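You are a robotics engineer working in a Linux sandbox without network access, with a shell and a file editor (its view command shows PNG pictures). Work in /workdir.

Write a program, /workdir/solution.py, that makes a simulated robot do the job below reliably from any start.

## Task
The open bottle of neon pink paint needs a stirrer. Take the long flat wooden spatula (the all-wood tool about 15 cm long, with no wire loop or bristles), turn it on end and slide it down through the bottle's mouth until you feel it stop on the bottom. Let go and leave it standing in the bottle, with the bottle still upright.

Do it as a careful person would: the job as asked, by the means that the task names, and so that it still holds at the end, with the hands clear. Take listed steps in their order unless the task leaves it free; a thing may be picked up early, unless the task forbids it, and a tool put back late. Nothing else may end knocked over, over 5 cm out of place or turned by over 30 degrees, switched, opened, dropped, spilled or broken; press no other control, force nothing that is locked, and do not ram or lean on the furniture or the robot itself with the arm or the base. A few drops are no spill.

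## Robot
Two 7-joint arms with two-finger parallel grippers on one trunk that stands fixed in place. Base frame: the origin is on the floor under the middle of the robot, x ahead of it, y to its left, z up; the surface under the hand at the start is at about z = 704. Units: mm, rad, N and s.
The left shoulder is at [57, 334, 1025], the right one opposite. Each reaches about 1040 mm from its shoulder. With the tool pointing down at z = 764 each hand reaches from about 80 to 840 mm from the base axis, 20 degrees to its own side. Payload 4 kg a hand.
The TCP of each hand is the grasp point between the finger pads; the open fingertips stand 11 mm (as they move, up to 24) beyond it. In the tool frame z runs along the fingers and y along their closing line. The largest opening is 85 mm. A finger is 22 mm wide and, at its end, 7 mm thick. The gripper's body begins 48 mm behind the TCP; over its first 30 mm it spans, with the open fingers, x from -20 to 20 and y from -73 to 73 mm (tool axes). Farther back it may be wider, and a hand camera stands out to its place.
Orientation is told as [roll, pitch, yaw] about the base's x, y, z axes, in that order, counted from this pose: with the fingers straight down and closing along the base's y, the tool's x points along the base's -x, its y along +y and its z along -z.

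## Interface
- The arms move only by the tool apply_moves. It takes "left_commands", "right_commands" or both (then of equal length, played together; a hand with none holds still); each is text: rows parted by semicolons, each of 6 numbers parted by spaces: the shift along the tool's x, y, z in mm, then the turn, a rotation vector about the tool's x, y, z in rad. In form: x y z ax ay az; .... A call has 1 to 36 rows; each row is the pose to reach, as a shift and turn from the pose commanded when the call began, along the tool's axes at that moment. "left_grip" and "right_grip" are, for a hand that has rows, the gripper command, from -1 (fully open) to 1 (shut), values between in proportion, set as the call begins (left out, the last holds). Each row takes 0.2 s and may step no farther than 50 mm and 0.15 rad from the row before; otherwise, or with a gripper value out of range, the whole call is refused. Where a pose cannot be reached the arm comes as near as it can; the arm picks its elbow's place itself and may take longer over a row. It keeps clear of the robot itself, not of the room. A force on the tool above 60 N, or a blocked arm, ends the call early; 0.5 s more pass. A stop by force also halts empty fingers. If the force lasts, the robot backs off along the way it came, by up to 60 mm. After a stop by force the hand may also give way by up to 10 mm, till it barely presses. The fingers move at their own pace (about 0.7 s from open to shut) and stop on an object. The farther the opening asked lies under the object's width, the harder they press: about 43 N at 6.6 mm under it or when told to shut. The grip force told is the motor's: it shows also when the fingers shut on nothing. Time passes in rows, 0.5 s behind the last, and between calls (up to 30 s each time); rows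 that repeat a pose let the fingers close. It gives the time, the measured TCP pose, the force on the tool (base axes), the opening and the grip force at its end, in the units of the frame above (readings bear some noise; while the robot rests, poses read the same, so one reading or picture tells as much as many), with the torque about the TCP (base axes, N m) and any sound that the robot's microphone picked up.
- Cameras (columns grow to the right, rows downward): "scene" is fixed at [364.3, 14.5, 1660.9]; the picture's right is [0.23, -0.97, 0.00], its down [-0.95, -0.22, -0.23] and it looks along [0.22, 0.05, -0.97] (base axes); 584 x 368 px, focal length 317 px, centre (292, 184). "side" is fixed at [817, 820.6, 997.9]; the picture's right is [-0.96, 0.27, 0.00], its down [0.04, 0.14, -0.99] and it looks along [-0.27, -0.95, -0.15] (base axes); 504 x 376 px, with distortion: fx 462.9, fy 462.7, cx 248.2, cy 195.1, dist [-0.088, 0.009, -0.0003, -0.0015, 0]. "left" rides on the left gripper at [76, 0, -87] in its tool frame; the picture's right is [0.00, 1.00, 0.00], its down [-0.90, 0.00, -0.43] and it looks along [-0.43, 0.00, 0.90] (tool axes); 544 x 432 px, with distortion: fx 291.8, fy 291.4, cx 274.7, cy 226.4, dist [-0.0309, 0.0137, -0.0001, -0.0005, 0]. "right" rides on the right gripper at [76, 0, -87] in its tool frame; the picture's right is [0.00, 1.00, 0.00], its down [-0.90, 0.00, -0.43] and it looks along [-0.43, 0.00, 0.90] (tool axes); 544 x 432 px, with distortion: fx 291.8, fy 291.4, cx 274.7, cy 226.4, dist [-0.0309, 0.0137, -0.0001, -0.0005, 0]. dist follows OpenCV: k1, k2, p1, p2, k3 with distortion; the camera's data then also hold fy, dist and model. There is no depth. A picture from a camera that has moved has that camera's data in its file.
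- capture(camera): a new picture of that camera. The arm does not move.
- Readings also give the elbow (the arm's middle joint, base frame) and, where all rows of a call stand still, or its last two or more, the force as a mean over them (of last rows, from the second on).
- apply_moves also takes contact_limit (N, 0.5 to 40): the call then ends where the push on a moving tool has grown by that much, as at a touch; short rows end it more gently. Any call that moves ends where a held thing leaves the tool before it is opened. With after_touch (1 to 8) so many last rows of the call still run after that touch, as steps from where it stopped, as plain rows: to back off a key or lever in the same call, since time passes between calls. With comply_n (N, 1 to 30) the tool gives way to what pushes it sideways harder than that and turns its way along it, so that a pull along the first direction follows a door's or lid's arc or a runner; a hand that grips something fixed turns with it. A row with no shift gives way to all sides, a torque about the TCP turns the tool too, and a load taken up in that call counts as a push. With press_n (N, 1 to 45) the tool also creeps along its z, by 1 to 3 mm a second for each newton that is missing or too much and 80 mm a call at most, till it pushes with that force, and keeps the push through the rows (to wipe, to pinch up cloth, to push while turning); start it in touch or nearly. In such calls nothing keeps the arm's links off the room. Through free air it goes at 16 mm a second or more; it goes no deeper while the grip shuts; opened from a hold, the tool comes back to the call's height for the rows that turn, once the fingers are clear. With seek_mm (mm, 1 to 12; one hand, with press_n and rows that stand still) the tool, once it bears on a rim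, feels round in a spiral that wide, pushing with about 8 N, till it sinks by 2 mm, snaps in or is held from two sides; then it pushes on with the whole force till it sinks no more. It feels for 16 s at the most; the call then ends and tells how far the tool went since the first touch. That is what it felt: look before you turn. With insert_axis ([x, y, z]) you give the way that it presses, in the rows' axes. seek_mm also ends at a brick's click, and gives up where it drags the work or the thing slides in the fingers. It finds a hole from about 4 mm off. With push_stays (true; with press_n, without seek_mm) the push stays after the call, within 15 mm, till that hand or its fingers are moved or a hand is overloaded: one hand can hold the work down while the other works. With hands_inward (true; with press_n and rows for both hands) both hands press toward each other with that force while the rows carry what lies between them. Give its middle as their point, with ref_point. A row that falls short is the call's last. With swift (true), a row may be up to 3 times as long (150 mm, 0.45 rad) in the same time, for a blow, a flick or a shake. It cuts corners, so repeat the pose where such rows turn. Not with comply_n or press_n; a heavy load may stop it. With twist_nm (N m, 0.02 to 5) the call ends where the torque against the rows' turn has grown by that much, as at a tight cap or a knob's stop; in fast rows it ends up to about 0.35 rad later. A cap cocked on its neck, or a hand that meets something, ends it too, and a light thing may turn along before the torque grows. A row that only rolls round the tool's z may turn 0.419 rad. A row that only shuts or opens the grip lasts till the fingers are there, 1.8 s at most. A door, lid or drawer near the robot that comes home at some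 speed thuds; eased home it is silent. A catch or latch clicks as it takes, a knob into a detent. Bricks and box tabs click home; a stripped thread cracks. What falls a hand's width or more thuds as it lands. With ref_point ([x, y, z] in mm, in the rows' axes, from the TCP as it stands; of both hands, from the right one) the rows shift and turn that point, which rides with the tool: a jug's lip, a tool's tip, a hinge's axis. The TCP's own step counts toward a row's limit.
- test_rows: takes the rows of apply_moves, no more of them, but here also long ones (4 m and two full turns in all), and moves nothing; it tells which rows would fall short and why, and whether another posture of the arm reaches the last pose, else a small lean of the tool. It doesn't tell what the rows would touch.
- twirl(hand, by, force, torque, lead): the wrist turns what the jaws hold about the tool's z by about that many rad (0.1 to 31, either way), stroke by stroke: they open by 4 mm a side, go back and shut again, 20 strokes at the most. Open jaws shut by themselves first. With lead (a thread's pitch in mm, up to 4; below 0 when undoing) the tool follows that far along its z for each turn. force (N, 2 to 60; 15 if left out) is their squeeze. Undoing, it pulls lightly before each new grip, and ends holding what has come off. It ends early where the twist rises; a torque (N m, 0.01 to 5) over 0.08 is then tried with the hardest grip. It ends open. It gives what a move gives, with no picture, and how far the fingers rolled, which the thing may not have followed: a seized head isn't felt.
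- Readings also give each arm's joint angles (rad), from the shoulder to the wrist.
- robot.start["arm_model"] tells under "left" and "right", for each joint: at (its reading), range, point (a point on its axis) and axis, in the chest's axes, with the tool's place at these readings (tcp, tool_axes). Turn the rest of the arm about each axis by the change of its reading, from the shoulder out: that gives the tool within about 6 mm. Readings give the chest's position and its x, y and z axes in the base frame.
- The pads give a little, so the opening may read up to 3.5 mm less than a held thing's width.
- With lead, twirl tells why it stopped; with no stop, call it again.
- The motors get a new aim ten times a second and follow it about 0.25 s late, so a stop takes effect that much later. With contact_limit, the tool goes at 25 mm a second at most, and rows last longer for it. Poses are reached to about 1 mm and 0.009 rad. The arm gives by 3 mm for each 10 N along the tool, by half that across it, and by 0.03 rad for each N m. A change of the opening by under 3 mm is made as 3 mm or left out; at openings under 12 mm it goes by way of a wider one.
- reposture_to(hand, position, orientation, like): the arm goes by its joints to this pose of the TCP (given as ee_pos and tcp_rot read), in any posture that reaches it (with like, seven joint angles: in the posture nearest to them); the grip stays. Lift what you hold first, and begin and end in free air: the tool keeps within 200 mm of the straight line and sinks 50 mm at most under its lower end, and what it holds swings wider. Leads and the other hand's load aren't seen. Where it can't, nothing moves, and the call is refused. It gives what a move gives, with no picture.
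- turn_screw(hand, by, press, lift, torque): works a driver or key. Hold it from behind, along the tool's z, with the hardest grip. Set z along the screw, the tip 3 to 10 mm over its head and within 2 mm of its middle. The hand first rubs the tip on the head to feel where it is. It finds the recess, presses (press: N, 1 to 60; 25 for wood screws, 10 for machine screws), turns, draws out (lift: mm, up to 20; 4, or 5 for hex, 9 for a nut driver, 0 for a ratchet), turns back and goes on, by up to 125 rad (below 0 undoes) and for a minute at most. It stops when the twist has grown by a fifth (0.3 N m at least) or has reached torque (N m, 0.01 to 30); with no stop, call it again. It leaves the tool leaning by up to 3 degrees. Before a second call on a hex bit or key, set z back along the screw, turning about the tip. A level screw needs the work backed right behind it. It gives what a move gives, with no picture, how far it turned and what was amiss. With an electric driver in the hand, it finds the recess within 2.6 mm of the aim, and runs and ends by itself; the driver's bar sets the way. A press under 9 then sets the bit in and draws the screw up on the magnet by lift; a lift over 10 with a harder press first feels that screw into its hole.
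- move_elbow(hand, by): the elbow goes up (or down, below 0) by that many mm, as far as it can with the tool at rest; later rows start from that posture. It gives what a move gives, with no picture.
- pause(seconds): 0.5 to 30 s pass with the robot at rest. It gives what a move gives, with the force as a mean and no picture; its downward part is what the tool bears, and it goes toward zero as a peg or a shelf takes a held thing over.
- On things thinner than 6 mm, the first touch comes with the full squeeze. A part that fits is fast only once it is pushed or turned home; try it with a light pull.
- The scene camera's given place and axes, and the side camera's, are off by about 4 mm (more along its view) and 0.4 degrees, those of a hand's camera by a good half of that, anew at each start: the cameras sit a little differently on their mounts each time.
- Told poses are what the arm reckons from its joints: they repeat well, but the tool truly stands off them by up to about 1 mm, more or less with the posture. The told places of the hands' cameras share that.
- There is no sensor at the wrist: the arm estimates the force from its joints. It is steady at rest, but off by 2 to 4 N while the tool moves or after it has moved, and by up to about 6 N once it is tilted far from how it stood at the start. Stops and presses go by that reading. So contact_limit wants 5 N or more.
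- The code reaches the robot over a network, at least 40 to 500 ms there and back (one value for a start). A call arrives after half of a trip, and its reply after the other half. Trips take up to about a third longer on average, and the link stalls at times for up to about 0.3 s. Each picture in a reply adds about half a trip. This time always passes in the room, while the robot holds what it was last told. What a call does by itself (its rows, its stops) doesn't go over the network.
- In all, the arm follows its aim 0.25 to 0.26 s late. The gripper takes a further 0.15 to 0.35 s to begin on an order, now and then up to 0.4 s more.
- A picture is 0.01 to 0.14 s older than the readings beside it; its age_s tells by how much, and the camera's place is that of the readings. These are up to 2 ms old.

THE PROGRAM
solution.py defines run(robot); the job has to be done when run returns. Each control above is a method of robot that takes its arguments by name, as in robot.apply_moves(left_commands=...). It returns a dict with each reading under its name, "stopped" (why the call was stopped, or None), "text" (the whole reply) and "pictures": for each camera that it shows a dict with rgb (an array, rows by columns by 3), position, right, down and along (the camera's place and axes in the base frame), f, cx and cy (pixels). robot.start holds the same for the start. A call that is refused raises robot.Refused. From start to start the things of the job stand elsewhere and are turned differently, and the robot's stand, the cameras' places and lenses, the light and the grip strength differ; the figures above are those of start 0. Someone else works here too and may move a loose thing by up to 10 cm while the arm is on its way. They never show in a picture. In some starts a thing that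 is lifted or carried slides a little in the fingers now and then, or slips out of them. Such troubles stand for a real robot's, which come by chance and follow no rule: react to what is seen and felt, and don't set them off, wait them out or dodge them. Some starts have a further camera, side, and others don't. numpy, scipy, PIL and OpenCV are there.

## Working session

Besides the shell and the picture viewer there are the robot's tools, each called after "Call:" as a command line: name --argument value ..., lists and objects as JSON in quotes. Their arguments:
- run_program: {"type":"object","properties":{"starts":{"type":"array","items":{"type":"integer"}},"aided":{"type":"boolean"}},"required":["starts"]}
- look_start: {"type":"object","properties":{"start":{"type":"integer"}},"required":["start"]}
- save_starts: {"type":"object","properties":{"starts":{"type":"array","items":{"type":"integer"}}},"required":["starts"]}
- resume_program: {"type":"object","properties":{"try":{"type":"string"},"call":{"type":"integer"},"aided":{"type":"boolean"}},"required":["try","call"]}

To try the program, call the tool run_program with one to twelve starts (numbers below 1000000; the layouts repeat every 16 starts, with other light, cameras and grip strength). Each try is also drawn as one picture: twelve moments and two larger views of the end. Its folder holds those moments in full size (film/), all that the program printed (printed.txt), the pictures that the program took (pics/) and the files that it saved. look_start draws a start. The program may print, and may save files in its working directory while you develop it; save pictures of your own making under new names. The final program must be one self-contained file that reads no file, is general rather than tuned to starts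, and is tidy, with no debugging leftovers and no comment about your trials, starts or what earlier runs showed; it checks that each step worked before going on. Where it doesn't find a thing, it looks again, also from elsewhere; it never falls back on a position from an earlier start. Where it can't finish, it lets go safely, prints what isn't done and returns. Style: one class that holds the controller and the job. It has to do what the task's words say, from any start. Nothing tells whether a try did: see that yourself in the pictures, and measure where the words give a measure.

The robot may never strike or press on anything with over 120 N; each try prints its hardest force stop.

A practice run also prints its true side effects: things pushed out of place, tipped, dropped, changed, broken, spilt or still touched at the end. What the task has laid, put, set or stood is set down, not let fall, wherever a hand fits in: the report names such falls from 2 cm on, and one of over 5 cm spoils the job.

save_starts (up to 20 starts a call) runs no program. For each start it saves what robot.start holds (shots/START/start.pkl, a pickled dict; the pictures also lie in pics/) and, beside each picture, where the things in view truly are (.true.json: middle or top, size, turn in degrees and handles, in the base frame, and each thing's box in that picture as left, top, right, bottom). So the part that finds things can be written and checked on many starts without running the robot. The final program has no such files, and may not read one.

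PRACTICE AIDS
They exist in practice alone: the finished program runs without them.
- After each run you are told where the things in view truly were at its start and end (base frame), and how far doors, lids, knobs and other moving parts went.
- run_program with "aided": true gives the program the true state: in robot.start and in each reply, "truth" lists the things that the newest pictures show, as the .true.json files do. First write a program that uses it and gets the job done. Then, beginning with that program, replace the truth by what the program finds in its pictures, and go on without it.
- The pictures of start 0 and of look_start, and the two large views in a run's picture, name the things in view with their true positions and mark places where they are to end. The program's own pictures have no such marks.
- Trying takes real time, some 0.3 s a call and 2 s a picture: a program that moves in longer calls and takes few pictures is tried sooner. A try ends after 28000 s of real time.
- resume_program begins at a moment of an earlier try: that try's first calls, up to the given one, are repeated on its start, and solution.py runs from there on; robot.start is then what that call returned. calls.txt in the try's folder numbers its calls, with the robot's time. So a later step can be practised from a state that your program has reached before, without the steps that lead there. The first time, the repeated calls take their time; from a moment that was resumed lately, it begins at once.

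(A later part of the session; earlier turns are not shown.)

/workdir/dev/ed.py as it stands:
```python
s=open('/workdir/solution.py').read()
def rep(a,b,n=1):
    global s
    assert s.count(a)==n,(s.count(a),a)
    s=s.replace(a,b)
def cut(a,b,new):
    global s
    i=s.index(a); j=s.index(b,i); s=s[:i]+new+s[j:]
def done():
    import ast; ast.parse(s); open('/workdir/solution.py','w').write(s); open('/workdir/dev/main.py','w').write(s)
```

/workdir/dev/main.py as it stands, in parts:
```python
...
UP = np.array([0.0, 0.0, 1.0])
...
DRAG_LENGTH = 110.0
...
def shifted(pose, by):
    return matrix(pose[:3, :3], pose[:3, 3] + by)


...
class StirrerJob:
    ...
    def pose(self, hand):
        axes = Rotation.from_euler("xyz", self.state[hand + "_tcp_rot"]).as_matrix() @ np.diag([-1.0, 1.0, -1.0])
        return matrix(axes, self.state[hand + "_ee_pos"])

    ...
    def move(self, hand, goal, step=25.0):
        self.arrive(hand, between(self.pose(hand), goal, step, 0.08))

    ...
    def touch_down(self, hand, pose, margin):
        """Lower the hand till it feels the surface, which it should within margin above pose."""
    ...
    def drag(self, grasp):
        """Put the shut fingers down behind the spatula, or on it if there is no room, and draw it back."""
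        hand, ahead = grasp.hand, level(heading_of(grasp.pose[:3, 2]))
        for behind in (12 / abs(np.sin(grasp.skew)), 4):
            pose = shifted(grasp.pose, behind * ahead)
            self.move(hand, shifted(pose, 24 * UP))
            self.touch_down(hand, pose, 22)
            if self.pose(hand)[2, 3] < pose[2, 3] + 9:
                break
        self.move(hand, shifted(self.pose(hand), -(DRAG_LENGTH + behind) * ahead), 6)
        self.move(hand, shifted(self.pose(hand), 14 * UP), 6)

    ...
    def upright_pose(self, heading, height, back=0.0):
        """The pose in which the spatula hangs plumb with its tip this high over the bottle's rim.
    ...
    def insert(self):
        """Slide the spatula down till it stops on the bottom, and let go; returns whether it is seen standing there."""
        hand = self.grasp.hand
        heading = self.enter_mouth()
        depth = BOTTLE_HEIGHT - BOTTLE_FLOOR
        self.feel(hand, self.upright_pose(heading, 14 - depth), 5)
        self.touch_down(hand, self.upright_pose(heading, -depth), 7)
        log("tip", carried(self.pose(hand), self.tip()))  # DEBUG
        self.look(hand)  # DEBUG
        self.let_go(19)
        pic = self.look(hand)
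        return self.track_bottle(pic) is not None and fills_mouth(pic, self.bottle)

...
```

```bash
cd /workdir; grep -vE "^(stick|lying)" runs/015_start26/log.txt | cut -c1-200
```

```text
REPOSTURE left
   t 318.9 [-0.4  0.1 -0.1  1.8  0.   1.2  0.3] None [379.9, 433.8, 1023.8]
look scene [('wooden mo', [689.0, 242.0, 707.0], -87.0, 0), ('neon pink', [434.0, -96.0, 766.0], 27.0, 0)]
bottle [(0.82, array([430.8, -91.6, 704. ]))]
plate [820. 195. 780.]
   t 327.8 right corner [592.  268.8 766.6] F [-1.4, -0.8, -0.5] open 36.7 0.0 q [ 0.9  1.3 -0.5  1.1  1.8  1.1 -2.1]  
hover ('right', False, 45.0) [57. 90.] DRAG
   t 330.7 right corner [591.9 269.2 766.8] F [-0.9, -0.1, -0.8] open 0.0 35.0 q [ 0.9  1.3 -0.5  1.1  1.8  1.1 -2.1]  
look right [('wooden mo', [689.0, 242.0, 707.0], -87.0, 0)]
-> centre [687.6 243.2 709. ]  0.8
   t 334.2 right corner [685.8 273.  717.6] F [-2.2, 0.3, -0.3] open 0.0 35.4 q [ 0.9  1.5 -0.4  0.7  1.7  1.  -1.8]  
look right [('wooden mo', [689.0, 242.0, 707.0], -87.0, 0)]
-> centre [687.4 241.3 709. ]  0.75
   t 336.3 right corner [697.6 271.9 728.1] F [-1.1, 0.4, -0.4] open 0.0 35.1 q [ 0.9  1.5 -0.4  0.6  1.7  1.  -1.8]  
   t 342.6 right corner [696.3 272.6 707.2] F [-1.2, -0.2, 0.0] open 0.0 35.5 q [ 0.9  1.5 -0.4  0.6  1.7  1.  -1.8] stopped in row 28 (right hand): the force on the tool changed by as much as was ask
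   t 347.5 right corner [575.3 265.4 708.4] F [-1.6, -0.4, -1.0] open 0.0 34.9 q [ 1.   1.4 -0.4  1.   1.8  1.1 -2.2]  
   t 348.9 right corner [574.9 264.8 721.8] F [-2.1, -0.1, -2.0] open 0.0 35.4 q [ 1.   1.4 -0.4  1.   1.7  1.1 -2.2]  
   t 350.7 right corner [491.8 260.  786.4] F [-1.0, 1.0, -0.7] open 0.0 35.4 q [ 1.1  1.2 -0.5  1.2  1.7  1.2 -2.2]  
look right [('wooden mo', [644.0, 237.0, 707.0], -85.0, 0), ('neon pink', [434.0, -96.0, 766.0], 27.0, 0)]
-> centre [642.2 239.4 709. ]  0.69
   t 358.4 right corner [ 367.3 -435.3 1001.8] F [0.1, -0.7, -0.8] open 0.0 35.1 q [-1.2  0.2 -1.   1.8  0.2  1.2  0.1]  
   t 363.6 left corner [630.6 346.3 782.4] F [-1.3, -0.3, -0.3] open 35.9 0.1 q [-0.7  1.1 -0.5  1.3 -0.3  1.1  2. ]  
hover ('left', False, 45.0) [45.  0.] 
   t 365.4 left corner [630.4 346.5 782.4] F [-1.4, -0.2, -0.7] open 35.9 0.0 q [-0.7  1.1 -0.5  1.3 -0.3  1.1  2. ]  
look left [('wooden mo', [644.0, 237.0, 707.0], -85.0, 0)]
-> centre [643.7 237.5 709. ]  0.94
   t 368.7 left corner [641.2 267.1 717.2] F [-0.9, -1.2, -1.1] open 35.9 0.1 q [-0.5  1.2 -0.5  1.3 -0.3  0.9  2. ]  
look left [('wooden mo', [644.0, 237.0, 707.0], -85.0, 0)]
-> centre [643.2 237.2 709. ]  0.94
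   t 370.8 left corner [639.9 267.4 711.6] F [-0.5, -1.3, -0.8] open 35.9 0.2 q [-0.6  1.2 -0.5  1.3 -0.3  0.9  2. ]  
   t 374.2 left corner [640.7 267.9 703.5] F [-1.3, -0.4, 0.1] open 35.9 0.3 q [-0.6  1.2 -0.5  1.3 -0.3  0.9  2. ] stopped in row 13 (left hand): the force on the tool changed by as much as was asked
   t 375.1 left corner [640.6 267.6 704.5] F [-1.3, -0.5, -0.7] open 35.9 0.0 q [-0.6  1.2 -0.5  1.3 -0.3  0.9  2. ]  
   t 377.5 left corner [640.6 267.7 704.6] F [-1.3, -0.5, -0.8] open 13.3 44.0 q [-0.6  1.2 -0.5  1.3 -0.3  0.9  2. ]  
   t 379.1 left corner [641.  267.2 734.3] F [-2.5, -0.4, -1.6] open 13.3 43.8 q [-0.6  1.2 -0.5  1.3 -0.3  0.9  2. ]  
look left [('wooden mo', [644.0, 237.0, 737.0], -85.0, 0)]
   true hold 44.64426445735472 true centre in tool [12.4 -0.4 43. ]
held 0.876 pitch, yaw deg [-2.1 -0.3] aside, slide [0.4 0.2]
   fit centre in tool [13.3  0.3 41.9]
lay Spatula(centre=array([500., 235., 709.]), axis=array([-0.,  1., -0.]), on_edge=False)
   t 384.0 left corner [500.3 264.4 765. ] F [-1.6, -1.2, -0.1] open 13.3 44.0 q [-0.7  1.  -0.6  1.8 -0.3  0.8  2.2]  
look scene [('wooden mo', [500.0, 234.0, 767.0], -90.0, 0)]
bottle [(0.82, array([430.9, -91.4, 704. ]))]
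   t 386.2 left corner [499.7 265.5 715.7] F [-0.3, -0.9, -0.9] open 13.3 43.8 q [-0.7  1.1 -0.6  1.8 -0.3  0.7  2.2]  
   t 390.0 left corner [499.8 265.2 704.4] F [-0.9, -0.9, 0.7] open 13.3 43.8 q [-0.7  1.1 -0.6  1.7 -0.3  0.7  2.2] stopped in row 15 (left hand): the force on the tool changed by as much as was aske
   t 392.2 left corner [499.8 265.2 704.4] F [-1.0, -0.9, 0.5] open 35.9 0.0 q [-0.7  1.1 -0.6  1.7 -0.3  0.7  2.2]  
   t 393.4 left corner [500.  265.  716.8] F [-1.6, -0.6, -0.6] open 35.9 0.1 q [-0.7  1.1 -0.6  1.8 -0.3  0.7  2.2]  
   t 395.3 left corner [499.6 329.  780.6] F [-1.9, -0.9, -1.7] open 35.9 0.1 q [-0.8  1.  -0.6  1.7 -0.3  0.9  2.2]  
   t 403.5 left corner [497.1 105.6 865.1] F [0.8, 1.5, -1.3] open 35.9 0.1 q [ 1.1  1.   0.7  1.1  0.   1.5 -1.9]  
   t 405.6 left corner [499.4  88.7 773.9] F [1.5, -0.4, -0.2] open 35.9 0.1 q [ 1.1  1.3  0.7  0.9 -0.   1.6 -2.2]  
hover ('left', True, 12.0) [50.  0.] 
   t 407.4 left corner [499.3  88.5 774.1] F [1.4, -0.3, -0.6] open 35.9 0.0 q [ 1.1  1.3  0.7  0.9 -0.   1.6 -2.2]  
look left [('wooden mo', [500.0, 234.0, 707.0], -90.0, 0), ('neon pink', [434.0, -96.0, 766.0], 27.0, 0)]
-> centre [501.2 234.8 709. ]  0.93
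   t 410.6 left corner [502.3 171.7 718.3] F [0.2, 0.6, -0.9] open 35.9 0.0 q [ 1.1  1.3  0.7  1.2 -0.   1.3 -2.2]  
look left [('wooden mo', [500.0, 234.0, 707.0], -90.0, 0), ('neon pink', [434.0, -96.0, 766.0], 27.0, 0)]
-> centre [501.5 234.4 709. ]  0.95
   t 412.6 left corner [502.  171.8 710.5] F [0.5, -0.1, -0.3] open 35.9 0.0 q [ 1.1  1.3  0.7  1.2 -0.   1.3 -2.2]  
   t 415.7 left corner [501.9 171.4 703.6] F [0.0, 0.7, 0.4] open 35.9 0.0 q [ 1.1  1.3  0.7  1.2 -0.   1.3 -2.2] stopped in row 12 (left hand): the force on the tool changed by as much as was asked; 
   t 416.6 left corner [501.8 171.2 704.7] F [-0.3, 0.6, -0.9] open 35.9 0.1 q [ 1.1  1.3  0.7  1.2 -0.   1.3 -2.2]  
   t 419.0 left corner [501.8 171.3 704.7] F [-0.3, 0.5, -0.9] open 12.1 44.0 q [ 1.1  1.3  0.7  1.2 -0.   1.3 -2.2]  
   t 420.6 left corner [501.4 171.  735.4] F [-0.3, 0.4, -0.8] open 12.1 44.1 q [ 1.1  1.3  0.7  1.2 -0.   1.3 -2.2]  
look left [('wooden mo', [500.0, 234.0, 737.0], -89.0, 1), ('neon pink', [434.0, -96.0, 766.0], 27.0, 0)]
   true hold 11.96469403606325 true centre in tool [30.8 -1.  70.7]
held 0.891 pitch, yaw deg [-0.1 -0.3] aside, slide [ 0.5 -0. ]
   fit centre in tool [31.9  0.2 69.7]
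   t 427.7 left corner [441.1 -49.3 990.8] F [-1.1, -1.4, -1.9] open 12.1 44.0 q [ 0.7  0.5  0.4  1.6 -1.   1.2 -1.2]  
look left [('wooden mo', [440.0, -47.0, 928.0], 3.0, 90), ('neon pink', [434.0, -96.0, 766.0], 27.0, 0)]
   true hold 12.162629529623835 true centre in tool [31.  -1.6 70.3]
held 0.831 pitch, yaw deg [ 0.6 -0.4] aside, slide [ 1.5 -0.6]
   fit centre in tool [30.9  1.1 69.8]
bottle [(0.9, array([435.9, -93.2, 704. ]))]
   t 429.9 left corner [ 433.  -100.7  978.5] F [-1.2, -0.2, -1.5] open 12.1 44.1 q [ 0.7  0.5  0.4  1.6 -1.   1.2 -1.2]  
look left [('wooden mo', [433.0, -97.0, 916.0], -124.0, 89), ('neon pink', [434.0, -96.0, 766.0], 27.0, 0)]
   true hold 12.509343071853877 true centre in tool [31.5 -1.3 69.4]
held 0.788 pitch, yaw deg [ 0.4 -0.6] aside, slide [2.  0.1]
   fit centre in tool [31.5  1.4 70.2]
bottle [(0.96, array([434.7, -96.1, 704. ]))]
   t 431.5 left corner [ 432.6 -102.5  975.2] F [-0.8, 0.1, -2.0] open 12.1 44.1 q [ 0.7  0.5  0.4  1.6 -1.   1.2 -1.2]  
   t 436.0 left corner [ 432.5 -102.3  902. ] F [-1.8, -1.6, -1.5] open 12.1 44.0 q [ 0.7  0.6  0.4  1.7 -1.1  1.1 -1.1]  
look left [('wooden mo', [432.0, -99.0, 839.0], -78.0, 89), ('neon pink', [434.0, -96.0, 766.0], 27.0, 0)]
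   true hold 11.926825464745448 true centre in tool [31.4 -1.1 70.3]
inside 0.015
bottle [(0.96, array([435.3, -94.9, 704. ]))]
mouth 0.328
   t 439.1 left corner [ 431.5 -102.   858.9] F [-0.9, -0.4, -1.5] open 12.1 44.1 q [ 0.7  0.7  0.3  1.7 -1.2  1.  -0.9]  
   t 443.5 left corner [ 432.3 -101.   846.2] F [-0.3, -1.5, -0.4] open 12.1 44.3 q [ 0.7  0.7  0.3  1.8 -1.2  1.  -0.9] stopped in row 18 (left hand): the force on the tool changed by as much as was 
tip [433.8 -99.3 708.1]
look left [('wooden mo', [432.0, -98.0, 783.0], -146.0, 90), ('neon pink', [434.0, -96.0, 766.0], 27.0, 0)]
   true hold 11.825923081538697 true centre in tool [31.8 -1.2 70.1]
   t 446.0 left corner [ 432.1 -101.9  845.8] F [-0.4, -1.2, -0.9] open 18.7 0.1 q [ 0.7  0.7  0.3  1.7 -1.2  1.  -0.9]  
   t 447.2 left corner [ 431.8 -102.2  858.3] F [-0.8, -0.4, -1.3] open 18.7 0.1 q [ 0.7  0.7  0.3  1.7 -1.2  1.  -0.9]  
   t 449.3 left corner [445.2 -45.9 926.9] F [-0.4, -0.4, -0.8] open 18.7 0.1 q [ 0.6  0.6  0.4  1.7 -1.   1.1 -1. ]  
look left [('wooden mo', [431.0, -90.0, 782.0], 96.0, 96), ('neon pink', [434.0, -96.0, 766.0], 27.0, 0)]
bottle [(0.95, array([435.1, -94.5, 704. ]))]
mouth 0.366
   t 454.5 left corner [ 370.1  434.3 1000.3] F [-1.0, -0.9, -1.0] open 18.7 0.0 q [ 0.2  0.1  0.6  1.8 -0.1  1.2  0.4]  
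```

View /workdir/runs/015_start26/film.png

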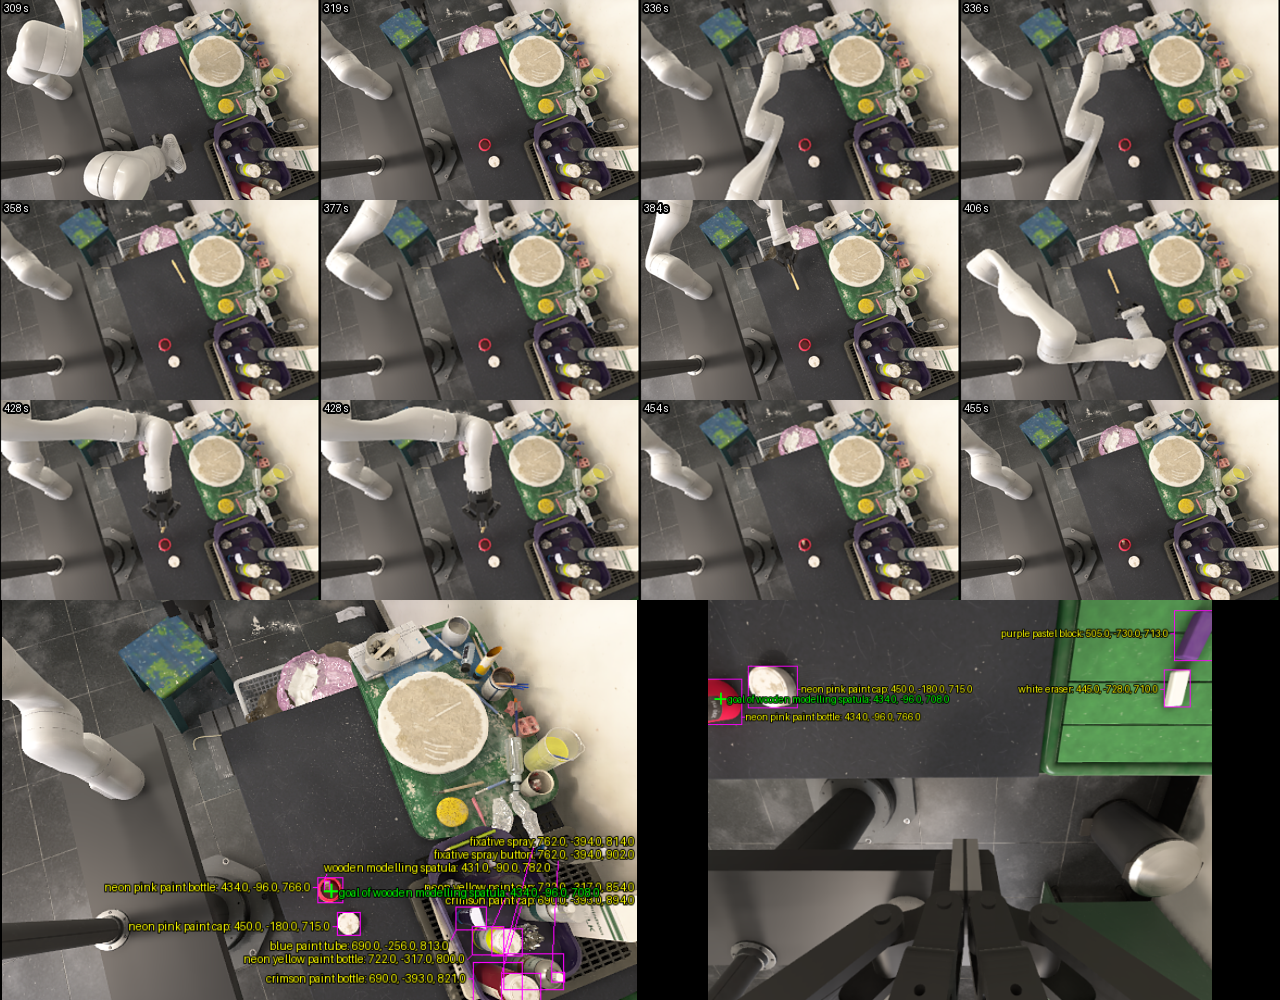

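```bash
cd /workdir; python - <<'E'
import sys; sys.path.insert(0,'/workdir/dev')
from ed import *
rep('''        self.move(hand, shifted(self.pose(hand), -(DRAG_LENGTH + behind) * ahead), 6)
''','''        sink = np.clip(self.pose(hand)[2, 3] - pose[2, 3] - 0.5, 0, 3)
        self.move(hand, shifted(self.pose(hand), -behind * ahead - sink * UP), 4)
        self.move(hand, shifted(self.pose(hand), -DRAG_LENGTH * ahead), 6)
''')
done()
E
sed -n 44,60p runs/011_start5/calls.txt; grep -n "look\|TROUBLE" runs/011_start5/log.txt | cut -c1-160 | head -40
```

```text
44 90.8 s apply_moves
45 93.4 s apply_moves
46 93.9 s capture
47 95.1 s test_rows
48 100.5 s apply_moves
49 101.1 s capture
50 103.0 s test_rows
51 107.6 s apply_moves
52 109.6 s apply_moves
53 110.1 s capture
54 111.4 s test_rows
55 116.3 s apply_moves
56 116.8 s capture
57 118.7 s test_rows
58 122.4 s apply_moves
59 122.9 s test_rows
60 128.4 s apply_moves
7:look scene [('wooden mo', [715.0, 154.0, 783.0], -69.0, 0)]
14:look left [('wooden mo', [715.0, 154.0, 783.0], -69.0, 0)]
20:look left [('wooden mo', [715.0, 154.0, 783.0], -69.0, 0)]
29:look left [('wooden mo', [715.0, 154.0, 813.0], -70.0, 0)]
35:TROUBLE the spatula is not in the fingers
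37:look scene [('wooden mo', [707.0, 173.0, 783.0], -69.0, 0)]
44:look left [('wooden mo', [707.0, 173.0, 783.0], -69.0, 0)]
49:look left [('wooden mo', [707.0, 173.0, 783.0], -69.0, 0)]
58:look left [('wooden mo', [708.0, 173.0, 813.0], -70.0, 1)]
64:TROUBLE the spatula is not in the fingers
66:look scene [('wooden mo', [700.0, 198.0, 786.0], -78.0, 90)]
73:look left [('wooden mo', [700.0, 198.0, 786.0], -78.0, 90)]
77:look left [('wooden mo', [700.0, 198.0, 786.0], -78.0, 90), ('neon pink', [604.0, -92.0, 766.0], -115.0, 0)]
88:look left [('wooden mo', [700.0, 198.0, 786.0], -78.0, 90)]
92:look left [('wooden mo', [700.0, 198.0, 786.0], -78.0, 90), ('neon pink', [604.0, -92.0, 766.0], -115.0, 0)]
100:look right [('wooden mo', [700.0, 198.0, 786.0], -78.0, 90), ('neon pink', [604.0, -92.0, 766.0], -115.0, 0)]
104:look right [('wooden mo', [700.0, 198.0, 786.0], -78.0, 90), ('neon pink', [604.0, -92.0, 766.0], -115.0, 0)]
115:look left [('wooden mo', [700.0, 198.0, 786.0], -78.0, 90)]
119:look right [('wooden mo', [700.0, 198.0, 786.0], -78.0, 90)]
126:TROUBLE the spatula is not found within reach
128:look scene [('wooden mo', [700.0, 198.0, 786.0], -78.0, 90)]
135:look left [('wooden mo', [700.0, 198.0, 786.0], -78.0, 90)]
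139:look left [('wooden mo', [700.0, 198.0, 786.0], -78.0, 90), ('neon pink', [604.0, -92.0, 766.0], -115.0, 0)]
150:look left [('wooden mo', [700.0, 198.0, 786.0], -78.0, 90)]
154:look left [('wooden mo', [700.0, 198.0, 786.0], -78.0, 90), ('neon pink', [604.0, -92.0, 766.0], -115.0, 0)]
172:look left [('wooden mo', [700.0, 198.0, 786.0], -78.0, 90)]
177:look right [('wooden mo', [700.0, 198.0, 786.0], -78.0, 90), ('neon pink', [604.0, -92.0, 766.0], -115.0, 0)]
187:look left [('wooden mo', [700.0, 198.0, 786.0], -78.0, 90)]
191:look right [('wooden mo', [700.0, 198.0, 786.0], -78.0, 90)]
198:TROUBLE the spatula is not found within reach
200:look scene [('wooden mo', [700.0, 198.0, 786.0], -78.0, 90)]
207:look left [('wooden mo', [700.0, 198.0, 786.0], -78.0, 90)]
211:look left [('wooden mo', [700.0, 198.0, 786.0], -78.0, 90), ('neon pink', [604.0, -92.0, 766.0], -115.0, 0)]
222:look left [('wooden mo', [700.0, 198.0, 786.0], -78.0, 90)]
226:look left [('wooden mo', [700.0, 198.0, 786.0], -78.0, 90), ('neon pink', [604.0, -92.0, 766.0], -115.0, 0)]
244:look left [('wooden mo', [700.0, 198.0, 786.0], -78.0, 90)]
249:look right [('wooden mo', [700.0, 198.0, 786.0], -78.0, 90), ('neon pink', [604.0, -92.0, 766.0], -115.0, 0)]
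259:look left [('wooden mo', [700.0, 198.0, 786.0], -78.0, 90)]
263:look right [('wooden mo', [700.0, 198.0, 786.0], -78.0, 90)]
270:TROUBLE the spatula is not found within reach
```

Call:
resume_program --try "011_start5" --call 53 --aided true

```text
start 5: the program ran to its end; ended at 362 s after 115 calls; force stops 0; side effects: none; picture: runs/016_start5/film.png
truly, at the start (base frame, mm): wooden modelling spatula middle [715.0, 154.0, 783.0], turned -69.0 degrees; pink paint top [604.0, -92.0, 708.0], turned -115.0 degrees; neon pink paint bottle middle [604.0, -92.0, 766.0], turned -115.0 degrees; lime pencil middle [715.0, -160.0, 803.0], turned 0.0 degrees; blue paint tube middle [640.0, -306.0, 813.0], turned -98.0 degrees; white tissue ball middle [645.0, -242.0, 770.0], turned -90.0 degrees; glue cap middle [748.0, -218.0, 825.0], turned -90.0 degrees; dark purple paint cap middle [735.0, -280.0, 845.0], turned -90.0 degrees; black pastel box middle [698.0, -213.0, 770.0], turned -78.0 degrees; neon yellow paint cap middle [672.0, -367.0, 854.0], turned -90.0 degrees; neon pink paint cap middle [400.0, -230.0, 715.0], turned -90.0 degrees; blue tube's cap middle [640.0, -306.0, 752.0], turned -98.0 degrees; small glue bottle middle [748.0, -218.0, 782.0], turned -90.0 degrees; dark purple paint bottle middle [735.0, -280.0, 794.0], turned -90.0 degrees; crimson paint cap middle [640.0, -443.0, 894.0], turned -90.0 degrees; neon yellow paint bottle middle [672.0, -367.0, 800.0], turned -90.0 degrees
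truly, at the end (base frame, mm): wooden modelling spatula middle [599.0, -91.0, 782.0], turned 141.0 degrees; pink paint top [603.0, -93.0, 708.0], turned -116.0 degrees; crimson paint cap middle [640.0, -443.0, 894.0], turned -90.0 degrees; crimson paint bottle middle [640.0, -443.0, 821.0], turned -90.0 degrees; neon yellow paint cap middle [672.0, -367.0, 854.0], turned -90.0 degrees; fixative spray button middle [712.0, -444.0, 902.0], slid to -0.0 (shut 0.0, open 3.0); blue paint tube middle [640.0, -306.0, 813.0], turned -98.0 degrees; neon pink paint cap middle [400.0, -230.0, 715.0], turned -90.0 degrees; neon yellow paint bottle middle [672.0, -367.0, 800.0], turned -90.0 degrees; brown jar lid middle [584.0, -643.0, 772.0], turned -90.0 degrees; fixative spray middle [712.0, -444.0, 814.0], turned -98.0 degrees; blue tube's cap middle [640.0, -306.0, 752.0], turned -98.0 degrees; brown slip jar middle [584.0, -643.0, 740.0], turned -90.0 degrees; dry clay scrap middle [710.0, 391.0, 777.0], turned 135.0 degrees; white tissue ball middle [645.0, -242.0, 770.0], turned -90.0 degrees; dry clay scrap middle [710.0, 373.0, 773.0], turned -155.0 degrees
truly, parts that move: fixative spray button slides from 0 (shut) to 3 (open) mm: -0 at the start, -0 to -0 on the way, -0 at the end; turntable plate turns from 0 (shut) to 360 (open) degrees: -0 at the start, -0.4 to -0 on the way, 0 at the end
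Trouble: the surface is not felt where it should be
Trouble: the spatula is not in the fingers
The spatula stands in the bottle.
```

```bash
cd /workdir; grep -vE "^(stick)" runs/016_start5/log.txt | cut -c1-190
```

```text
   t 115.7 left corner [ 368.6  436.4 1000.4] F [0.7, 0.0, 1.3] open 36.0 0.0 q [-0.4  0.1 -0.1  1.8  0.   1.2  0.3]  
look scene [('wooden mo', [700.0, 198.0, 786.0], -78.0, 90)]
bottle [(0.88, array([609.4, -94.9, 704. ]))]
plate [780. 145. 780.]
   t 122.7 left corner [678.5 303.5 850.4] F [4.1, -0.5, -0.5] open 36.0 0.1 q [-0.6  1.1 -0.6  1.2 -0.4  1.   1.9]  
hover ('left', False, 45.0) [50.  0.] 
   t 124.7 left corner [678.8 303.3 851.3] F [4.2, -0.5, -0.3] open 36.0 0.1 q [-0.6  1.1 -0.6  1.2 -0.4  1.   1.9]  
look left [('wooden mo', [700.0, 198.0, 786.0], -78.0, 90)]
lying False [(0.373, array([698.1, 196.4, 784.4]), 102.4), (0.359, array([698.8, 192.8, 785.5]), -75.9)]
lying True [(0.694, array([699.5, 199.1, 787.8]), 102.8), (0.577, array([700.3, 196.3, 787.6]), -77.3)]
-> centre [699.4 199.2 788. ] EDGE 0.69
   t 128.7 left corner [692.5 227.5 794.4] F [3.1, -0.6, 0.1] open 36.0 0.1 q [-0.5  1.2 -0.6  1.3 -0.4  0.9  1.9]  
look left [('wooden mo', [700.0, 198.0, 786.0], -78.0, 90)]
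lying False [(0.404, array([698.2, 194.5, 784.1]), 103.5), (0.347, array([704.1, 191. , 781.9]), -77.7)]
lying True [(0.751, array([699.7, 198.1, 787.1]), 102.8), (0.565, array([704.1, 179.1, 781.1]), -77.4)]
-> centre [699.7 198.  788. ] EDGE 0.75
   t 131.5 left corner [692.5 228.2 786.7] F [2.8, -1.9, 0.8] open 36.0 0.0 q [-0.5  1.2 -0.6  1.3 -0.4  0.9  1.9]  
   t 135.1 left corner [693.5 228.  780.1] F [3.3, -0.8, 1.4] open 36.0 0.0 q [-0.5  1.2 -0.6  1.3 -0.4  0.9  1.9] stopped in row 13 (left hand): the force on the tool changed by as much as 
   t 136.2 left corner [692.6 227.  780.7] F [3.9, -0.6, 0.1] open 36.0 0.0 q [-0.5  1.2 -0.6  1.3 -0.4  0.9  1.9]  
   t 138.8 left corner [692.6 227.1 780.9] F [4.0, -0.6, 0.4] open 6.0 33.9 q [-0.5  1.2 -0.6  1.3 -0.4  0.9  1.9]  
   t 140.6 left corner [692.1 227.4 811. ] F [6.1, -0.2, -0.1] open 6.0 34.1 q [-0.5  1.1 -0.6  1.3 -0.4  0.9  1.9]  
look left [('wooden mo', [699.0, 198.0, 816.0], -77.0, 89)]
   true hold 44.75730103976653 true centre in tool [12.3 -0.1 43.4]
held 0.697 pitch, yaw deg [ 0.4 -0.4] aside, slide [0.5 0.3]
   fit centre in tool [12.9  0.3 43. ]
lay Spatula(centre=array([460.,  73., 709.]), axis=array([-0.,  1., -0.]), on_edge=False)
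   t 147.0 left corner [460.6 103.  763.7] F [3.7, 0.2, 0.8] open 6.0 33.7 q [-0.6  1.1 -0.8  2.  -0.5  0.4  2.2]  
look scene [('wooden mo', [460.0, 70.0, 770.0], -91.0, 89), ('neon pink', [604.0, -92.0, 766.0], -115.0, 0)]
bottle [(0.87, array([607.8, -94.7, 704. ]))]
   t 149.6 left corner [459.8 103.2 715.6] F [3.2, 0.7, 0.8] open 6.0 34.1 q [-0.6  1.2 -0.8  2.  -0.5  0.3  2.2]  
   t 153.7 left corner [459.9 103.4 705. ] F [3.0, 0.8, 2.6] open 6.0 34.2 q [-0.6  1.3 -0.8  2.  -0.4  0.3  2.2] stopped in row 16 (left hand): the force on the tool changed by as much as w
   t 156.3 left corner [459.7 103.2 705.1] F [3.1, 0.6, 1.5] open 36.0 0.0 q [-0.6  1.3 -0.8  2.  -0.4  0.3  2.2]  
   t 157.9 left corner [460.1 102.4 716.4] F [4.2, -0.1, 1.4] open 36.0 0.0 q [-0.6  1.2 -0.8  2.  -0.4  0.3  2.2]  
   t 160.2 left corner [460.1 172.4 775.1] F [2.8, -1.2, -0.7] open 36.0 0.1 q [-0.7  1.1 -0.8  2.  -0.4  0.5  2.1]  
   t 166.3 left corner [369.5 435.7 999.7] F [1.9, -0.7, 1.7] open 36.0 0.0 q [-0.5  0.1 -0.2  1.8  0.   1.2  0.3]  
   t 172.4 right corner [459.  -74.2 774.6] F [2.6, -0.5, 0.6] open 85.2 0.0 q [-0.5  1.  -0.7  2.  -0.8  0.4  2.3]  
hover ('right', True, 12.0) [50.  0.] 
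   t 175.1 right corner [459.1 -74.5 774.9] F [2.1, 0.5, 0.7] open 36.3 0.0 q [-0.5  1.  -0.7  2.  -0.7  0.4  2.3]  
look right [('wooden mo', [459.0, 70.0, 711.0], -90.0, 90), ('neon pink', [604.0, -92.0, 766.0], -115.0, 0)]
lying False [(0.65, array([462.3,  76.2, 703.4]), 90.6), (0.609, array([463.4,  71.6, 706.1]), -90.4)]
lying True [(0.911, array([461.5,  69.2, 711.2]), 90.2), (0.833, array([461.5,  65.1, 711.7]), -89.8)]
-> centre [461.5  68.8 712. ] EDGE 0.91
   t 179.0 right corner [462.7   6.6 718. ] F [1.6, -1.2, 0.5] open 36.3 0.0 q [-0.3  1.3 -0.8  1.9 -0.8  0.1  2.4]  
look right [('wooden mo', [459.0, 70.0, 711.0], -90.0, 90), ('neon pink', [604.0, -92.0, 766.0], -115.0, 0)]
lying False [(0.667, array([462.1,  72.9, 694.7]), 89.7), (0.612, array([462.7,  68.2, 696.4]), -90.7)]
lying True [(0.939, array([461.4,  71. , 709.3]), 90.3), (0.809, array([461.5,  67.4, 708.9]), -89.5)]
-> centre [461.4  70.7 712. ] EDGE 0.94
   t 181.7 right corner [461.7   6.6 710.5] F [1.6, -0.4, 1.0] open 36.3 0.0 q [-0.3  1.3 -0.8  1.9 -0.8  0.1  2.4]  
   t 185.2 right corner [461.1   7.  703.3] F [1.4, -2.6, 1.1] open 36.3 0.2 q [-0.3  1.3 -0.8  1.9 -0.8  0.1  2.4] stopped in row 13 (right hand): the force on the tool changed by as much a
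   t 186.4 right corner [461.    7.2 704.6] F [1.5, -2.7, 0.3] open 36.3 0.0 q [-0.3  1.3 -0.8  1.9 -0.8  0.1  2.4]  
   t 188.9 right corner [461.2   7.2 704.7] F [1.5, -2.8, 0.2] open 6.3 34.6 q [-0.3  1.3 -0.8  1.9 -0.8  0.1  2.4]  
   t 190.7 right corner [461.3   7.7 734.7] F [2.5, -0.6, -3.2] open 6.0 34.5 q [-0.3  1.2 -0.8  1.9 -0.8  0.2  2.3]  
look right [('wooden mo', [461.0, 70.0, 741.0], -90.0, 90), ('neon pink', [604.0, -92.0, 766.0], -115.0, 0)]
   true hold 12.765387829579112 true centre in tool [34.  0. 67.]
held 0.897 pitch, yaw deg [ 0.6 -0.9] aside, slide [3.4 0.3]
   fit centre in tool [33.8  2.4 68.6]
test right right hand would fall short: row 31, 32, 33, 34, 35, 36 (row 31: joint 7 at its end (1 is at the shoulder); short by 4.0 mm and 0.314 rad; another posture of the arm reaches the l
   t 199.9 right corner [572.6 -75.5 992.6] F [-0.6, 1.1, -0.6] open 6.0 34.5 q [ 0.7  0.5 -0.2  1.5  0.9  1.2  1.3]  
look right [('wooden mo', [568.0, -73.0, 928.0], 172.0, 90), ('neon pink', [604.0, -92.0, 766.0], -115.0, 0)]
   true hold 10.321044604396306 true centre in tool [34.  -0.5 70.1]
held 0.814 pitch, yaw deg [ 0.8 -0.6] aside, slide [ 2.8 -2.4]
   fit centre in tool [31.9  2.2 66.6]
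bottle [(0.89, array([605.2, -90.6, 704. ]))]
   t 202.7 right corner [613.5 -97.  975.8] F [-2.3, -0.3, -1.2] open 6.0 35.1 q [ 0.6  0.6 -0.2  1.5  0.9  1.1  1.3]  
look right [('wooden mo', [608.0, -94.0, 911.0], 171.0, 90), ('neon pink', [604.0, -92.0, 766.0], -115.0, 0)]
   true hold 10.076816335325873 true centre in tool [34.8 -0.5 69.8]
held 0.819 pitch, yaw deg [-0.2 -0.7] aside, slide [ 3.2 -4.5]
   fit centre in tool [31.3  2.5 64.3]
bottle [(0.97, array([605.5, -90.4, 704. ])), (0.03, array([824.2, -90. , 704. ]))]
   t 205.1 right corner [613.1 -96.8 969.9] F [-0.1, -0.3, -1.5] open 6.0 34.2 q [ 0.6  0.6 -0.2  1.5  0.9  1.1  1.3]  
   t 209.9 right corner [612.5 -98.2 898.2] F [0.0, -0.5, -0.7] open 6.0 35.1 q [ 0.7  0.7 -0.2  1.6  1.   1.   1.1]  
look right [('wooden mo', [609.0, -96.0, 834.0], 143.0, 90), ('neon pink', [604.0, -92.0, 766.0], -115.0, 0)]
   true hold 10.78356001899337 true centre in tool [33.8  0.3 69.7]
inside 0.015
bottle [(0.87, array([605. , -90.1, 704. ]))]
mouth 0.251
   t 213.7 right corner [612.6 -97.7 854.4] F [0.8, -2.1, 0.7] open 6.0 34.3 q [ 0.7  0.8 -0.1  1.6  1.1  0.9  1. ]  
   t 217.3 right corner [612.5 -97.1 847.8] F [1.0, 0.9, -0.3] open 6.0 34.2 q [ 0.7  0.8 -0.1  1.6  1.1  0.9  1. ] stopped in row 13 (right hand): the force on the tool changed by as much a
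   t 219.5 right corner [612.  -97.3 847.8] F [0.4, 0.3, -1.0] open 6.0 34.8 q [ 0.7  0.8 -0.1  1.6  1.1  0.9  1. ] stopped in row 6 (right hand): the force on the tool changed by as much as
   t 221.5 right corner [611.7 -97.  848. ] F [0.0, 0.4, -0.7] open 6.0 34.9 q [ 0.7  0.8 -0.1  1.6  1.1  0.9  1. ] stopped in row 5 (right hand): the force on the tool changed by as much as
TROUBLE the surface is not felt where it should be
lay Spatula(centre=array([460., 185., 709.]), axis=array([0., 1., 0.]), on_edge=False)
   t 230.2 right corner [460.2 121.5 763.7] F [2.0, -0.5, -0.5] open 6.0 34.7 q [-0.1  1.2 -0.9  1.8 -0.3  0.   1.7]  
look scene [('wooden mo', [460.0, 186.0, 765.0], -90.0, 90), ('neon pink', [603.0, -93.0, 766.0], -116.0, 0)]
bottle [(0.87, array([606.7, -96.3, 704. ]))]
   t 232.8 right corner [460.6 122.5 715. ] F [2.5, 0.5, 1.9] open 6.0 34.7 q [-0.1  1.3 -0.9  1.8 -0.3 -0.   1.7]  
   t 237.2 right corner [460.4 121.9 704.7] F [0.7, -1.9, 2.0] open 6.0 34.6 q [-0.1  1.4 -0.9  1.8 -0.3 -0.   1.7] stopped in row 17 (right hand): the force on the tool changed by as much a
   t 240.0 right corner [460.4 122.  704.7] F [0.6, -1.7, 0.5] open 36.0 0.0 q [-0.1  1.4 -0.9  1.8 -0.3 -0.   1.7]  
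   t 241.4 right corner [459.9 121.9 716.4] F [0.4, -0.9, 0.4] open 36.0 0.0 q [-0.1  1.3 -0.9  1.8 -0.3 -0.   1.7]  
   t 243.8 right corner [460.   52.9 774.2] F [0.6, 0.1, -0.5] open 36.0 0.1 q [-0.3  1.2 -0.9  1.9 -0.3  0.1  1.7]  
   t 245.6 right corner [460.3  37.9 774.4] F [1.5, -0.4, 1.5] open 36.0 0.0 q [-0.3  1.2 -0.9  1.9 -0.2  0.1  1.7]  
hover ('right', True, 12.0) [50.  0.] 
   t 247.7 right corner [460.4  37.9 774.4] F [1.3, -0.4, 1.4] open 36.0 0.0 q [-0.3  1.2 -0.9  1.9 -0.2  0.1  1.7]  
look right [('wooden mo', [461.0, 187.0, 711.0], -90.0, 90), ('neon pink', [603.0, -93.0, 766.0], -116.0, 0)]
lying False [(0.463, array([462.8, 194.8, 700.9]), 91.8), (0.376, array([464.1, 160.8, 698.6]), -89.1)]
lying True [(0.715, array([462.6, 188.2, 709.1]), 90.7), (0.609, array([463.5, 154.1, 705.1]), -89.7)]
-> centre [462.6 186.7 712. ] EDGE 0.72
   t 251.7 right corner [463.1 123.7 718.3] F [2.1, -2.4, 0.1] open 36.0 0.0 q [-0.1  1.3 -0.9  1.8 -0.2  0.   1.6]  
look right [('wooden mo', [461.0, 187.0, 711.0], -90.0, 90), ('neon pink', [603.0, -93.0, 766.0], -116.0, 0)]
lying False [(0.396, array([460.9, 189.5, 704. ]), 90.5), (0.392, array([464.7, 189.3, 703.5]), -90.2)]
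lying True [(0.725, array([462.5, 189.3, 706.9]), 90.7), (0.61, array([463.3, 154.3, 701.2]), -89.7)]
-> centre [462.5 188.7 712. ] EDGE 0.73
   t 254.7 right corner [463.3 126.  711.1] F [1.0, -0.3, -0.5] open 36.0 0.1 q [-0.1  1.3 -0.9  1.8 -0.2  0.   1.7]  
   t 258.2 right corner [463.3 126.  703.5] F [0.8, -0.9, 1.5] open 36.0 0.3 q [-0.1  1.4 -0.9  1.8 -0.2  0.   1.7] stopped in row 12 (right hand): the force on the tool changed by as much a
   t 259.4 right corner [463.1 125.8 704.5] F [0.2, -0.9, -0.5] open 36.0 0.0 q [-0.1  1.3 -0.9  1.8 -0.2  0.   1.7]  
   t 262.0 right corner [463.3 125.9 704.6] F [0.2, -0.9, -0.4] open 6.0 34.7 q [-0.1  1.3 -0.9  1.8 -0.2  0.   1.7]  
   t 263.8 right corner [463.2 125.9 734.6] F [0.0, 2.3, 0.1] open 6.0 34.8 q [-0.1  1.3 -0.9  1.8 -0.2  0.   1.6]  
look right [('wooden mo', [463.0, 187.0, 741.0], -89.0, 90), ('neon pink', [603.0, -93.0, 766.0], -116.0, 0)]
   true hold 13.887752724990484 true centre in tool [33.   0.3 66.3]
held 0.606 pitch, yaw deg [ 1.3 -1.6] aside, slide [ 3.4 -1.1]
   fit centre in tool [32.3  1.7 67.9]
   t 268.3 right corner [ 463.   126.2 1013.5] F [2.8, 0.5, 2.8] open 0.0 29.1 q [-0.1  0.6 -0.9  1.6 -0.4  0.6  1.3] stopped in row 10 (right hand): the held thing left the tool; the comman
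   t 270.9 right corner [ 463.   126.4 1013.7] F [2.4, 0.6, 2.0] open 36.0 0.2 q [-0.1  0.6 -0.9  1.6 -0.4  0.6  1.3]  
TROUBLE the spatula is not in the fingers
   t 276.6 right corner [ 368.1 -436.2 1002.5] F [0.5, 0.9, 0.6] open 36.0 0.0 q [-0.6  0.1 -0.3  1.8  0.   1.2  0.3]  
look scene [('wooden mo', [467.0, 184.0, 707.0], -63.0, 180)]
bottle [(0.87, array([608.8, -95.7, 704. ]))]
   t 281.9 right corner [ 524.5 -130.6  902.7] F [-0.5, 0.2, 0.4] open 36.0 0.0 q [ 0.3  0.3 -0.1  2.1  0.3  0.1 -0.3]  
look right [('wooden mo', [467.0, 184.0, 707.0], -63.0, 180), ('neon pink', [603.0, -93.0, 766.0], -116.0, 0)]
bottle [(0.91, array([604.8, -95.4, 704. ])), (0.08, array([ 739. , -105.7,  704. ])), (0.02, array([ 710.5, -199.4,  704. ]))]
mouth 0.0
   t 287.2 right corner [ 368.3 -436.6 1000.3] F [0.4, 0.4, 0.8] open 36.0 0.0 q [-0.6  0.1 -0.3  1.8  0.   1.2  0.3]  
look scene [('wooden mo', [467.0, 184.0, 707.0], -63.0, 180)]
bottle [(0.87, array([608.9, -95.9, 704. ]))]
plate [780. 145. 780.]
   t 295.9 right corner [536.9  42.7 785.7] F [2.1, 0.3, 2.4] open 36.0 0.1 q [-0.1  1.2 -0.9  1.2  0.2  1.   1.5]  
hover ('right', True, 12.0) [40.  0.] 
   t 297.9 right corner [536.8  42.3 786. ] F [1.6, -0.2, 2.0] open 36.0 0.0 q [-0.1  1.2 -0.9  1.2  0.2  1.   1.5]  
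look right [('wooden mo', [467.0, 184.0, 707.0], -63.0, 180), ('neon pink', [603.0, -93.0, 766.0], -116.0, 0)]
lying False [(0.873, array([468.3, 186.1, 709.6]), 116.7), (0.794, array([471.2, 180.7, 709. ]), -63.6)]
lying True [(0.505, array([468.7, 184.2, 713.6]), 118.2), (0.501, array([470.9, 183.1, 711.1]), -61.5)]
-> centre [468.2 186.3 709. ]  0.87
   t 302.4 right corner [531.8  60.8 780.9] F [1.5, -1.3, 1.9] open 36.0 0.0 q [-0.1  1.3 -1.   1.2  0.1  1.   1.6]  
hover ('right', True, 12.0) [45.  0.] 
   t 304.4 right corner [531.9  60.6 781.3] F [0.7, -1.2, 1.8] open 36.0 0.0 q [-0.1  1.3 -1.   1.2  0.1  1.   1.6]  
look right [('wooden mo', [467.0, 184.0, 707.0], -63.0, 180), ('neon pink', [603.0, -93.0, 766.0], -116.0, 0)]
lying False [(0.883, array([468.3, 186.4, 709.4]), 116.7), (0.824, array([471.2, 180.8, 709.3]), -63.7)]
lying True [(0.525, array([468.9, 184.3, 713.6]), 118.1), (0.51, array([466.6, 184.7, 707.9]), -64.7)]
-> centre [468.2 186.6 709. ]  0.88
   t 308.9 right corner [496.2 130.1 718.2] F [0.6, -0.3, 2.0] open 36.0 0.0 q [ 0.   1.4 -0.9  1.2  0.2  0.8  1.6]  
look right [('wooden mo', [467.0, 184.0, 707.0], -63.0, 180), ('neon pink', [603.0, -93.0, 766.0], -116.0, 0)]
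lying False [(0.911, array([468.2, 186.7, 708.4]), 116.6), (0.819, array([470.6, 181.7, 708.5]), -63.5)]
lying True [(0.502, array([466.3, 185.3, 710.4]), 116.9), (0.527, array([466.9, 183.8, 708.1]), -64.5)]
-> centre [468.2 186.7 709. ]  0.91
   t 311.7 right corner [496.5 130.3 710.6] F [3.0, -0.4, -0.6] open 36.0 0.1 q [ 0.   1.4 -0.9  1.2  0.2  0.8  1.6]  
   t 315.1 right corner [496.9 130.1 703.4] F [1.9, 0.4, 1.8] open 36.0 0.1 q [ 0.1  1.4 -0.9  1.2  0.2  0.8  1.6] stopped in row 12 (right hand): the force on the tool changed by as much as
   t 316.3 right corner [496.4 130.2 704.7] F [1.5, 1.0, -0.2] open 36.0 0.0 q [ 0.1  1.4 -0.9  1.2  0.2  0.8  1.6]  
   t 318.9 right corner [496.6 130.1 704.8] F [1.4, 1.0, -0.2] open 12.0 35.9 q [ 0.1  1.4 -0.9  1.2  0.2  0.8  1.6]  
   t 320.7 right corner [496.7 130.2 734.8] F [1.7, 1.4, 0.4] open 12.0 36.0 q [ 0.   1.3 -0.9  1.2  0.1  0.8  1.6]  
look right [('wooden mo', [467.0, 185.0, 737.0], -61.0, 180), ('neon pink', [603.0, -93.0, 766.0], -116.0, 0)]
   true hold 12.63866504834791 true centre in tool [34.6 -1.9 66. ]
held 0.797 pitch, yaw deg [-0.2 -2.4] aside, slide [2.6 0.1]
   fit centre in tool [35.8 -0.1 65.8]
   t 329.0 right corner [574.  -69.4 992.6] F [-0.6, -0.3, 0.5] open 12.0 36.1 q [ 0.6  0.6 -0.5  1.5  1.1  1.3  1.1]  
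look right [('wooden mo', [574.0, -70.0, 929.0], 120.0, 88), ('neon pink', [603.0, -93.0, 766.0], -116.0, 0)]
   true hold 11.330913032863187 true centre in tool [34.  -0.2 68.4]
held 0.564 pitch, yaw deg [-0.  -1.3] aside, slide [ 4.  -1.1]
   fit centre in tool [34.9  2.5 65.1]
bottle [(0.88, array([604.6, -91.7, 704. ])), (0.08, array([ 774.4, -178.7,  704. ]))]
   t 331.8 right corner [610.2 -94.9 976.9] F [-1.9, 0.5, 0.9] open 12.0 36.2 q [ 0.5  0.6 -0.5  1.5  1.2  1.2  1.1]  
look right [('wooden mo', [611.0, -95.0, 913.0], 133.0, 88), ('neon pink', [603.0, -93.0, 766.0], -116.0, 0)]
   true hold 10.993874826805083 true centre in tool [33.7  0.1 69.1]
held 0.557 pitch, yaw deg [ 0.1 -0.6] aside, slide [ 2.5 -1.7]
   fit centre in tool [34.4  1.9 64.8]
bottle [(0.96, array([605., -92., 704.])), (0.08, array([ 791.9, -189.6,  704. ]))]
   t 334.1 right corner [611.5 -96.8 974.4] F [-0.4, 0.7, 0.3] open 12.0 36.4 q [ 0.5  0.6 -0.5  1.5  1.2  1.2  1.1]  
   t 338.9 right corner [609.4 -97.3 900.5] F [-1.9, -0.3, 0.5] open 12.0 35.8 q [ 0.5  0.8 -0.4  1.6  1.3  1.1  1. ]  
look right [('wooden mo', [610.0, -97.0, 836.0], 128.0, 88), ('neon pink', [603.0, -93.0, 766.0], -116.0, 0)]
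   true hold 10.418882949579626 true centre in tool [34.1  0.5 69.5]
inside 0.015
bottle [(0.85, array([603.7, -91.2, 704. ])), (0.24, array([526.6, -32.6, 704. ]))]
mouth 0.207
   t 342.9 right corner [608.6 -97.1 856.6] F [-0.3, 1.3, 0.6] open 12.0 35.9 q [ 0.6  0.8 -0.4  1.7  1.3  1.1  0.8]  
   t 347.0 right corner [608.4 -96.8 847.2] F [0.0, 0.6, -0.3] open 12.0 36.3 q [ 0.6  0.8 -0.4  1.7  1.4  1.1  0.8] stopped in row 16 (right hand): the force on the tool changed by as much 
tip [606.9 -94.4 710.9]
look right [('wooden mo', [608.0, -97.0, 783.0], 119.0, 88), ('neon pink', [603.0, -93.0, 766.0], -116.0, 0)]
   true hold 10.745731320618077 true centre in tool [34.7 -0.4 68.6]
   t 350.0 right corner [608.5 -96.7 847.2] F [0.1, 0.5, -0.7] open 18.9 0.1 q [ 0.6  0.8 -0.4  1.7  1.4  1.1  0.8]  
   t 351.4 right corner [608.5 -96.9 859.3] F [0.3, -0.1, -0.7] open 18.9 0.1 q [ 0.6  0.8 -0.4  1.7  1.3  1.1  0.9]  
   t 353.6 right corner [553.8 -63.7 922.6] F [-0.9, 0.3, -1.9] open 18.9 0.1 q [ 0.6  0.7 -0.5  1.6  1.2  1.3  0.9]  
look right [('wooden mo', [599.0, -91.0, 782.0], 141.0, 79), ('neon pink', [603.0, -93.0, 766.0], -116.0, 0)]
bottle [(0.86, array([602. , -90.1, 704. ]))]
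mouth 0.417
   t 362.1 right corner [ 371.1 -436.6 1002.1] F [0.4, 0.4, -0.8] open 18.9 0.0 q [-0.4  0.1 -0.1  1.8  0.   1.2  0.3]  
```

```bash
cd /workdir; python - <<'E'
import sys; sys.path.insert(0,'/workdir/dev')
from ed import *
rep('''        self.touch_down(hand, self.upright_pose(heading, -depth), 7)
''','''        for _ in range(2):  # the second touch makes sure of the first
            self.touch_down(hand, self.upright_pose(heading, -depth), 14)
''')
done()
E
cat dev/show.py
```

```text
import sys,re
# compact view of a run's log
for run in sys.argv[1:]:
    print('==',run); out=[]
    for l in open(run+'/log.txt'):
        l=l.rstrip()
        if l.startswith(('stick','   fit c','lying','plate','bottle')): continue
        if l.startswith('   t '):
            m=re.match(r'\s+t (\S+) (\w)\w+ corner (\[.*?\]) F .*? open (\S+) (\S+) q \[.*?\](.*)',l)
            if not m[6].strip(): continue
            out.append(f't{m[1]} STOP z{m[3].strip("[]").split()[2]} '+('touch' if 'force on the tool changed' in m[6] else m[6][:110])); continue
        if l.startswith('look'):
            m=re.search(r"wooden mo', \[(.*?)\], (\S+), (\S+)\)",l); s=('S'+m[1].replace('.0','').replace(' ','')+'/'+m[2][:-2]+'/'+m[3]) if m else ''
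            out.append(l.split()[1][0].upper()+':'+s); continue
        if l.startswith('   true hold'): out.append('hold%.1f'%float(l.split()[2])); continue
        if l.startswith('held'): out.append(re.sub(r'\s+',' ',l.replace('pitch, yaw deg','').replace('aside, slide',''))); continue
        if l.startswith('test'): out.append('test:'+l.split()[1][0]+' '+(re.search(r'\(row \d+: (.{0,22})',l) or [0,''])[1]); continue
        out.append(re.sub(r'\s+',' ',l.replace('Spatula(centre=array','').replace('axis=array','')))
    print(' | '.join(out))
```

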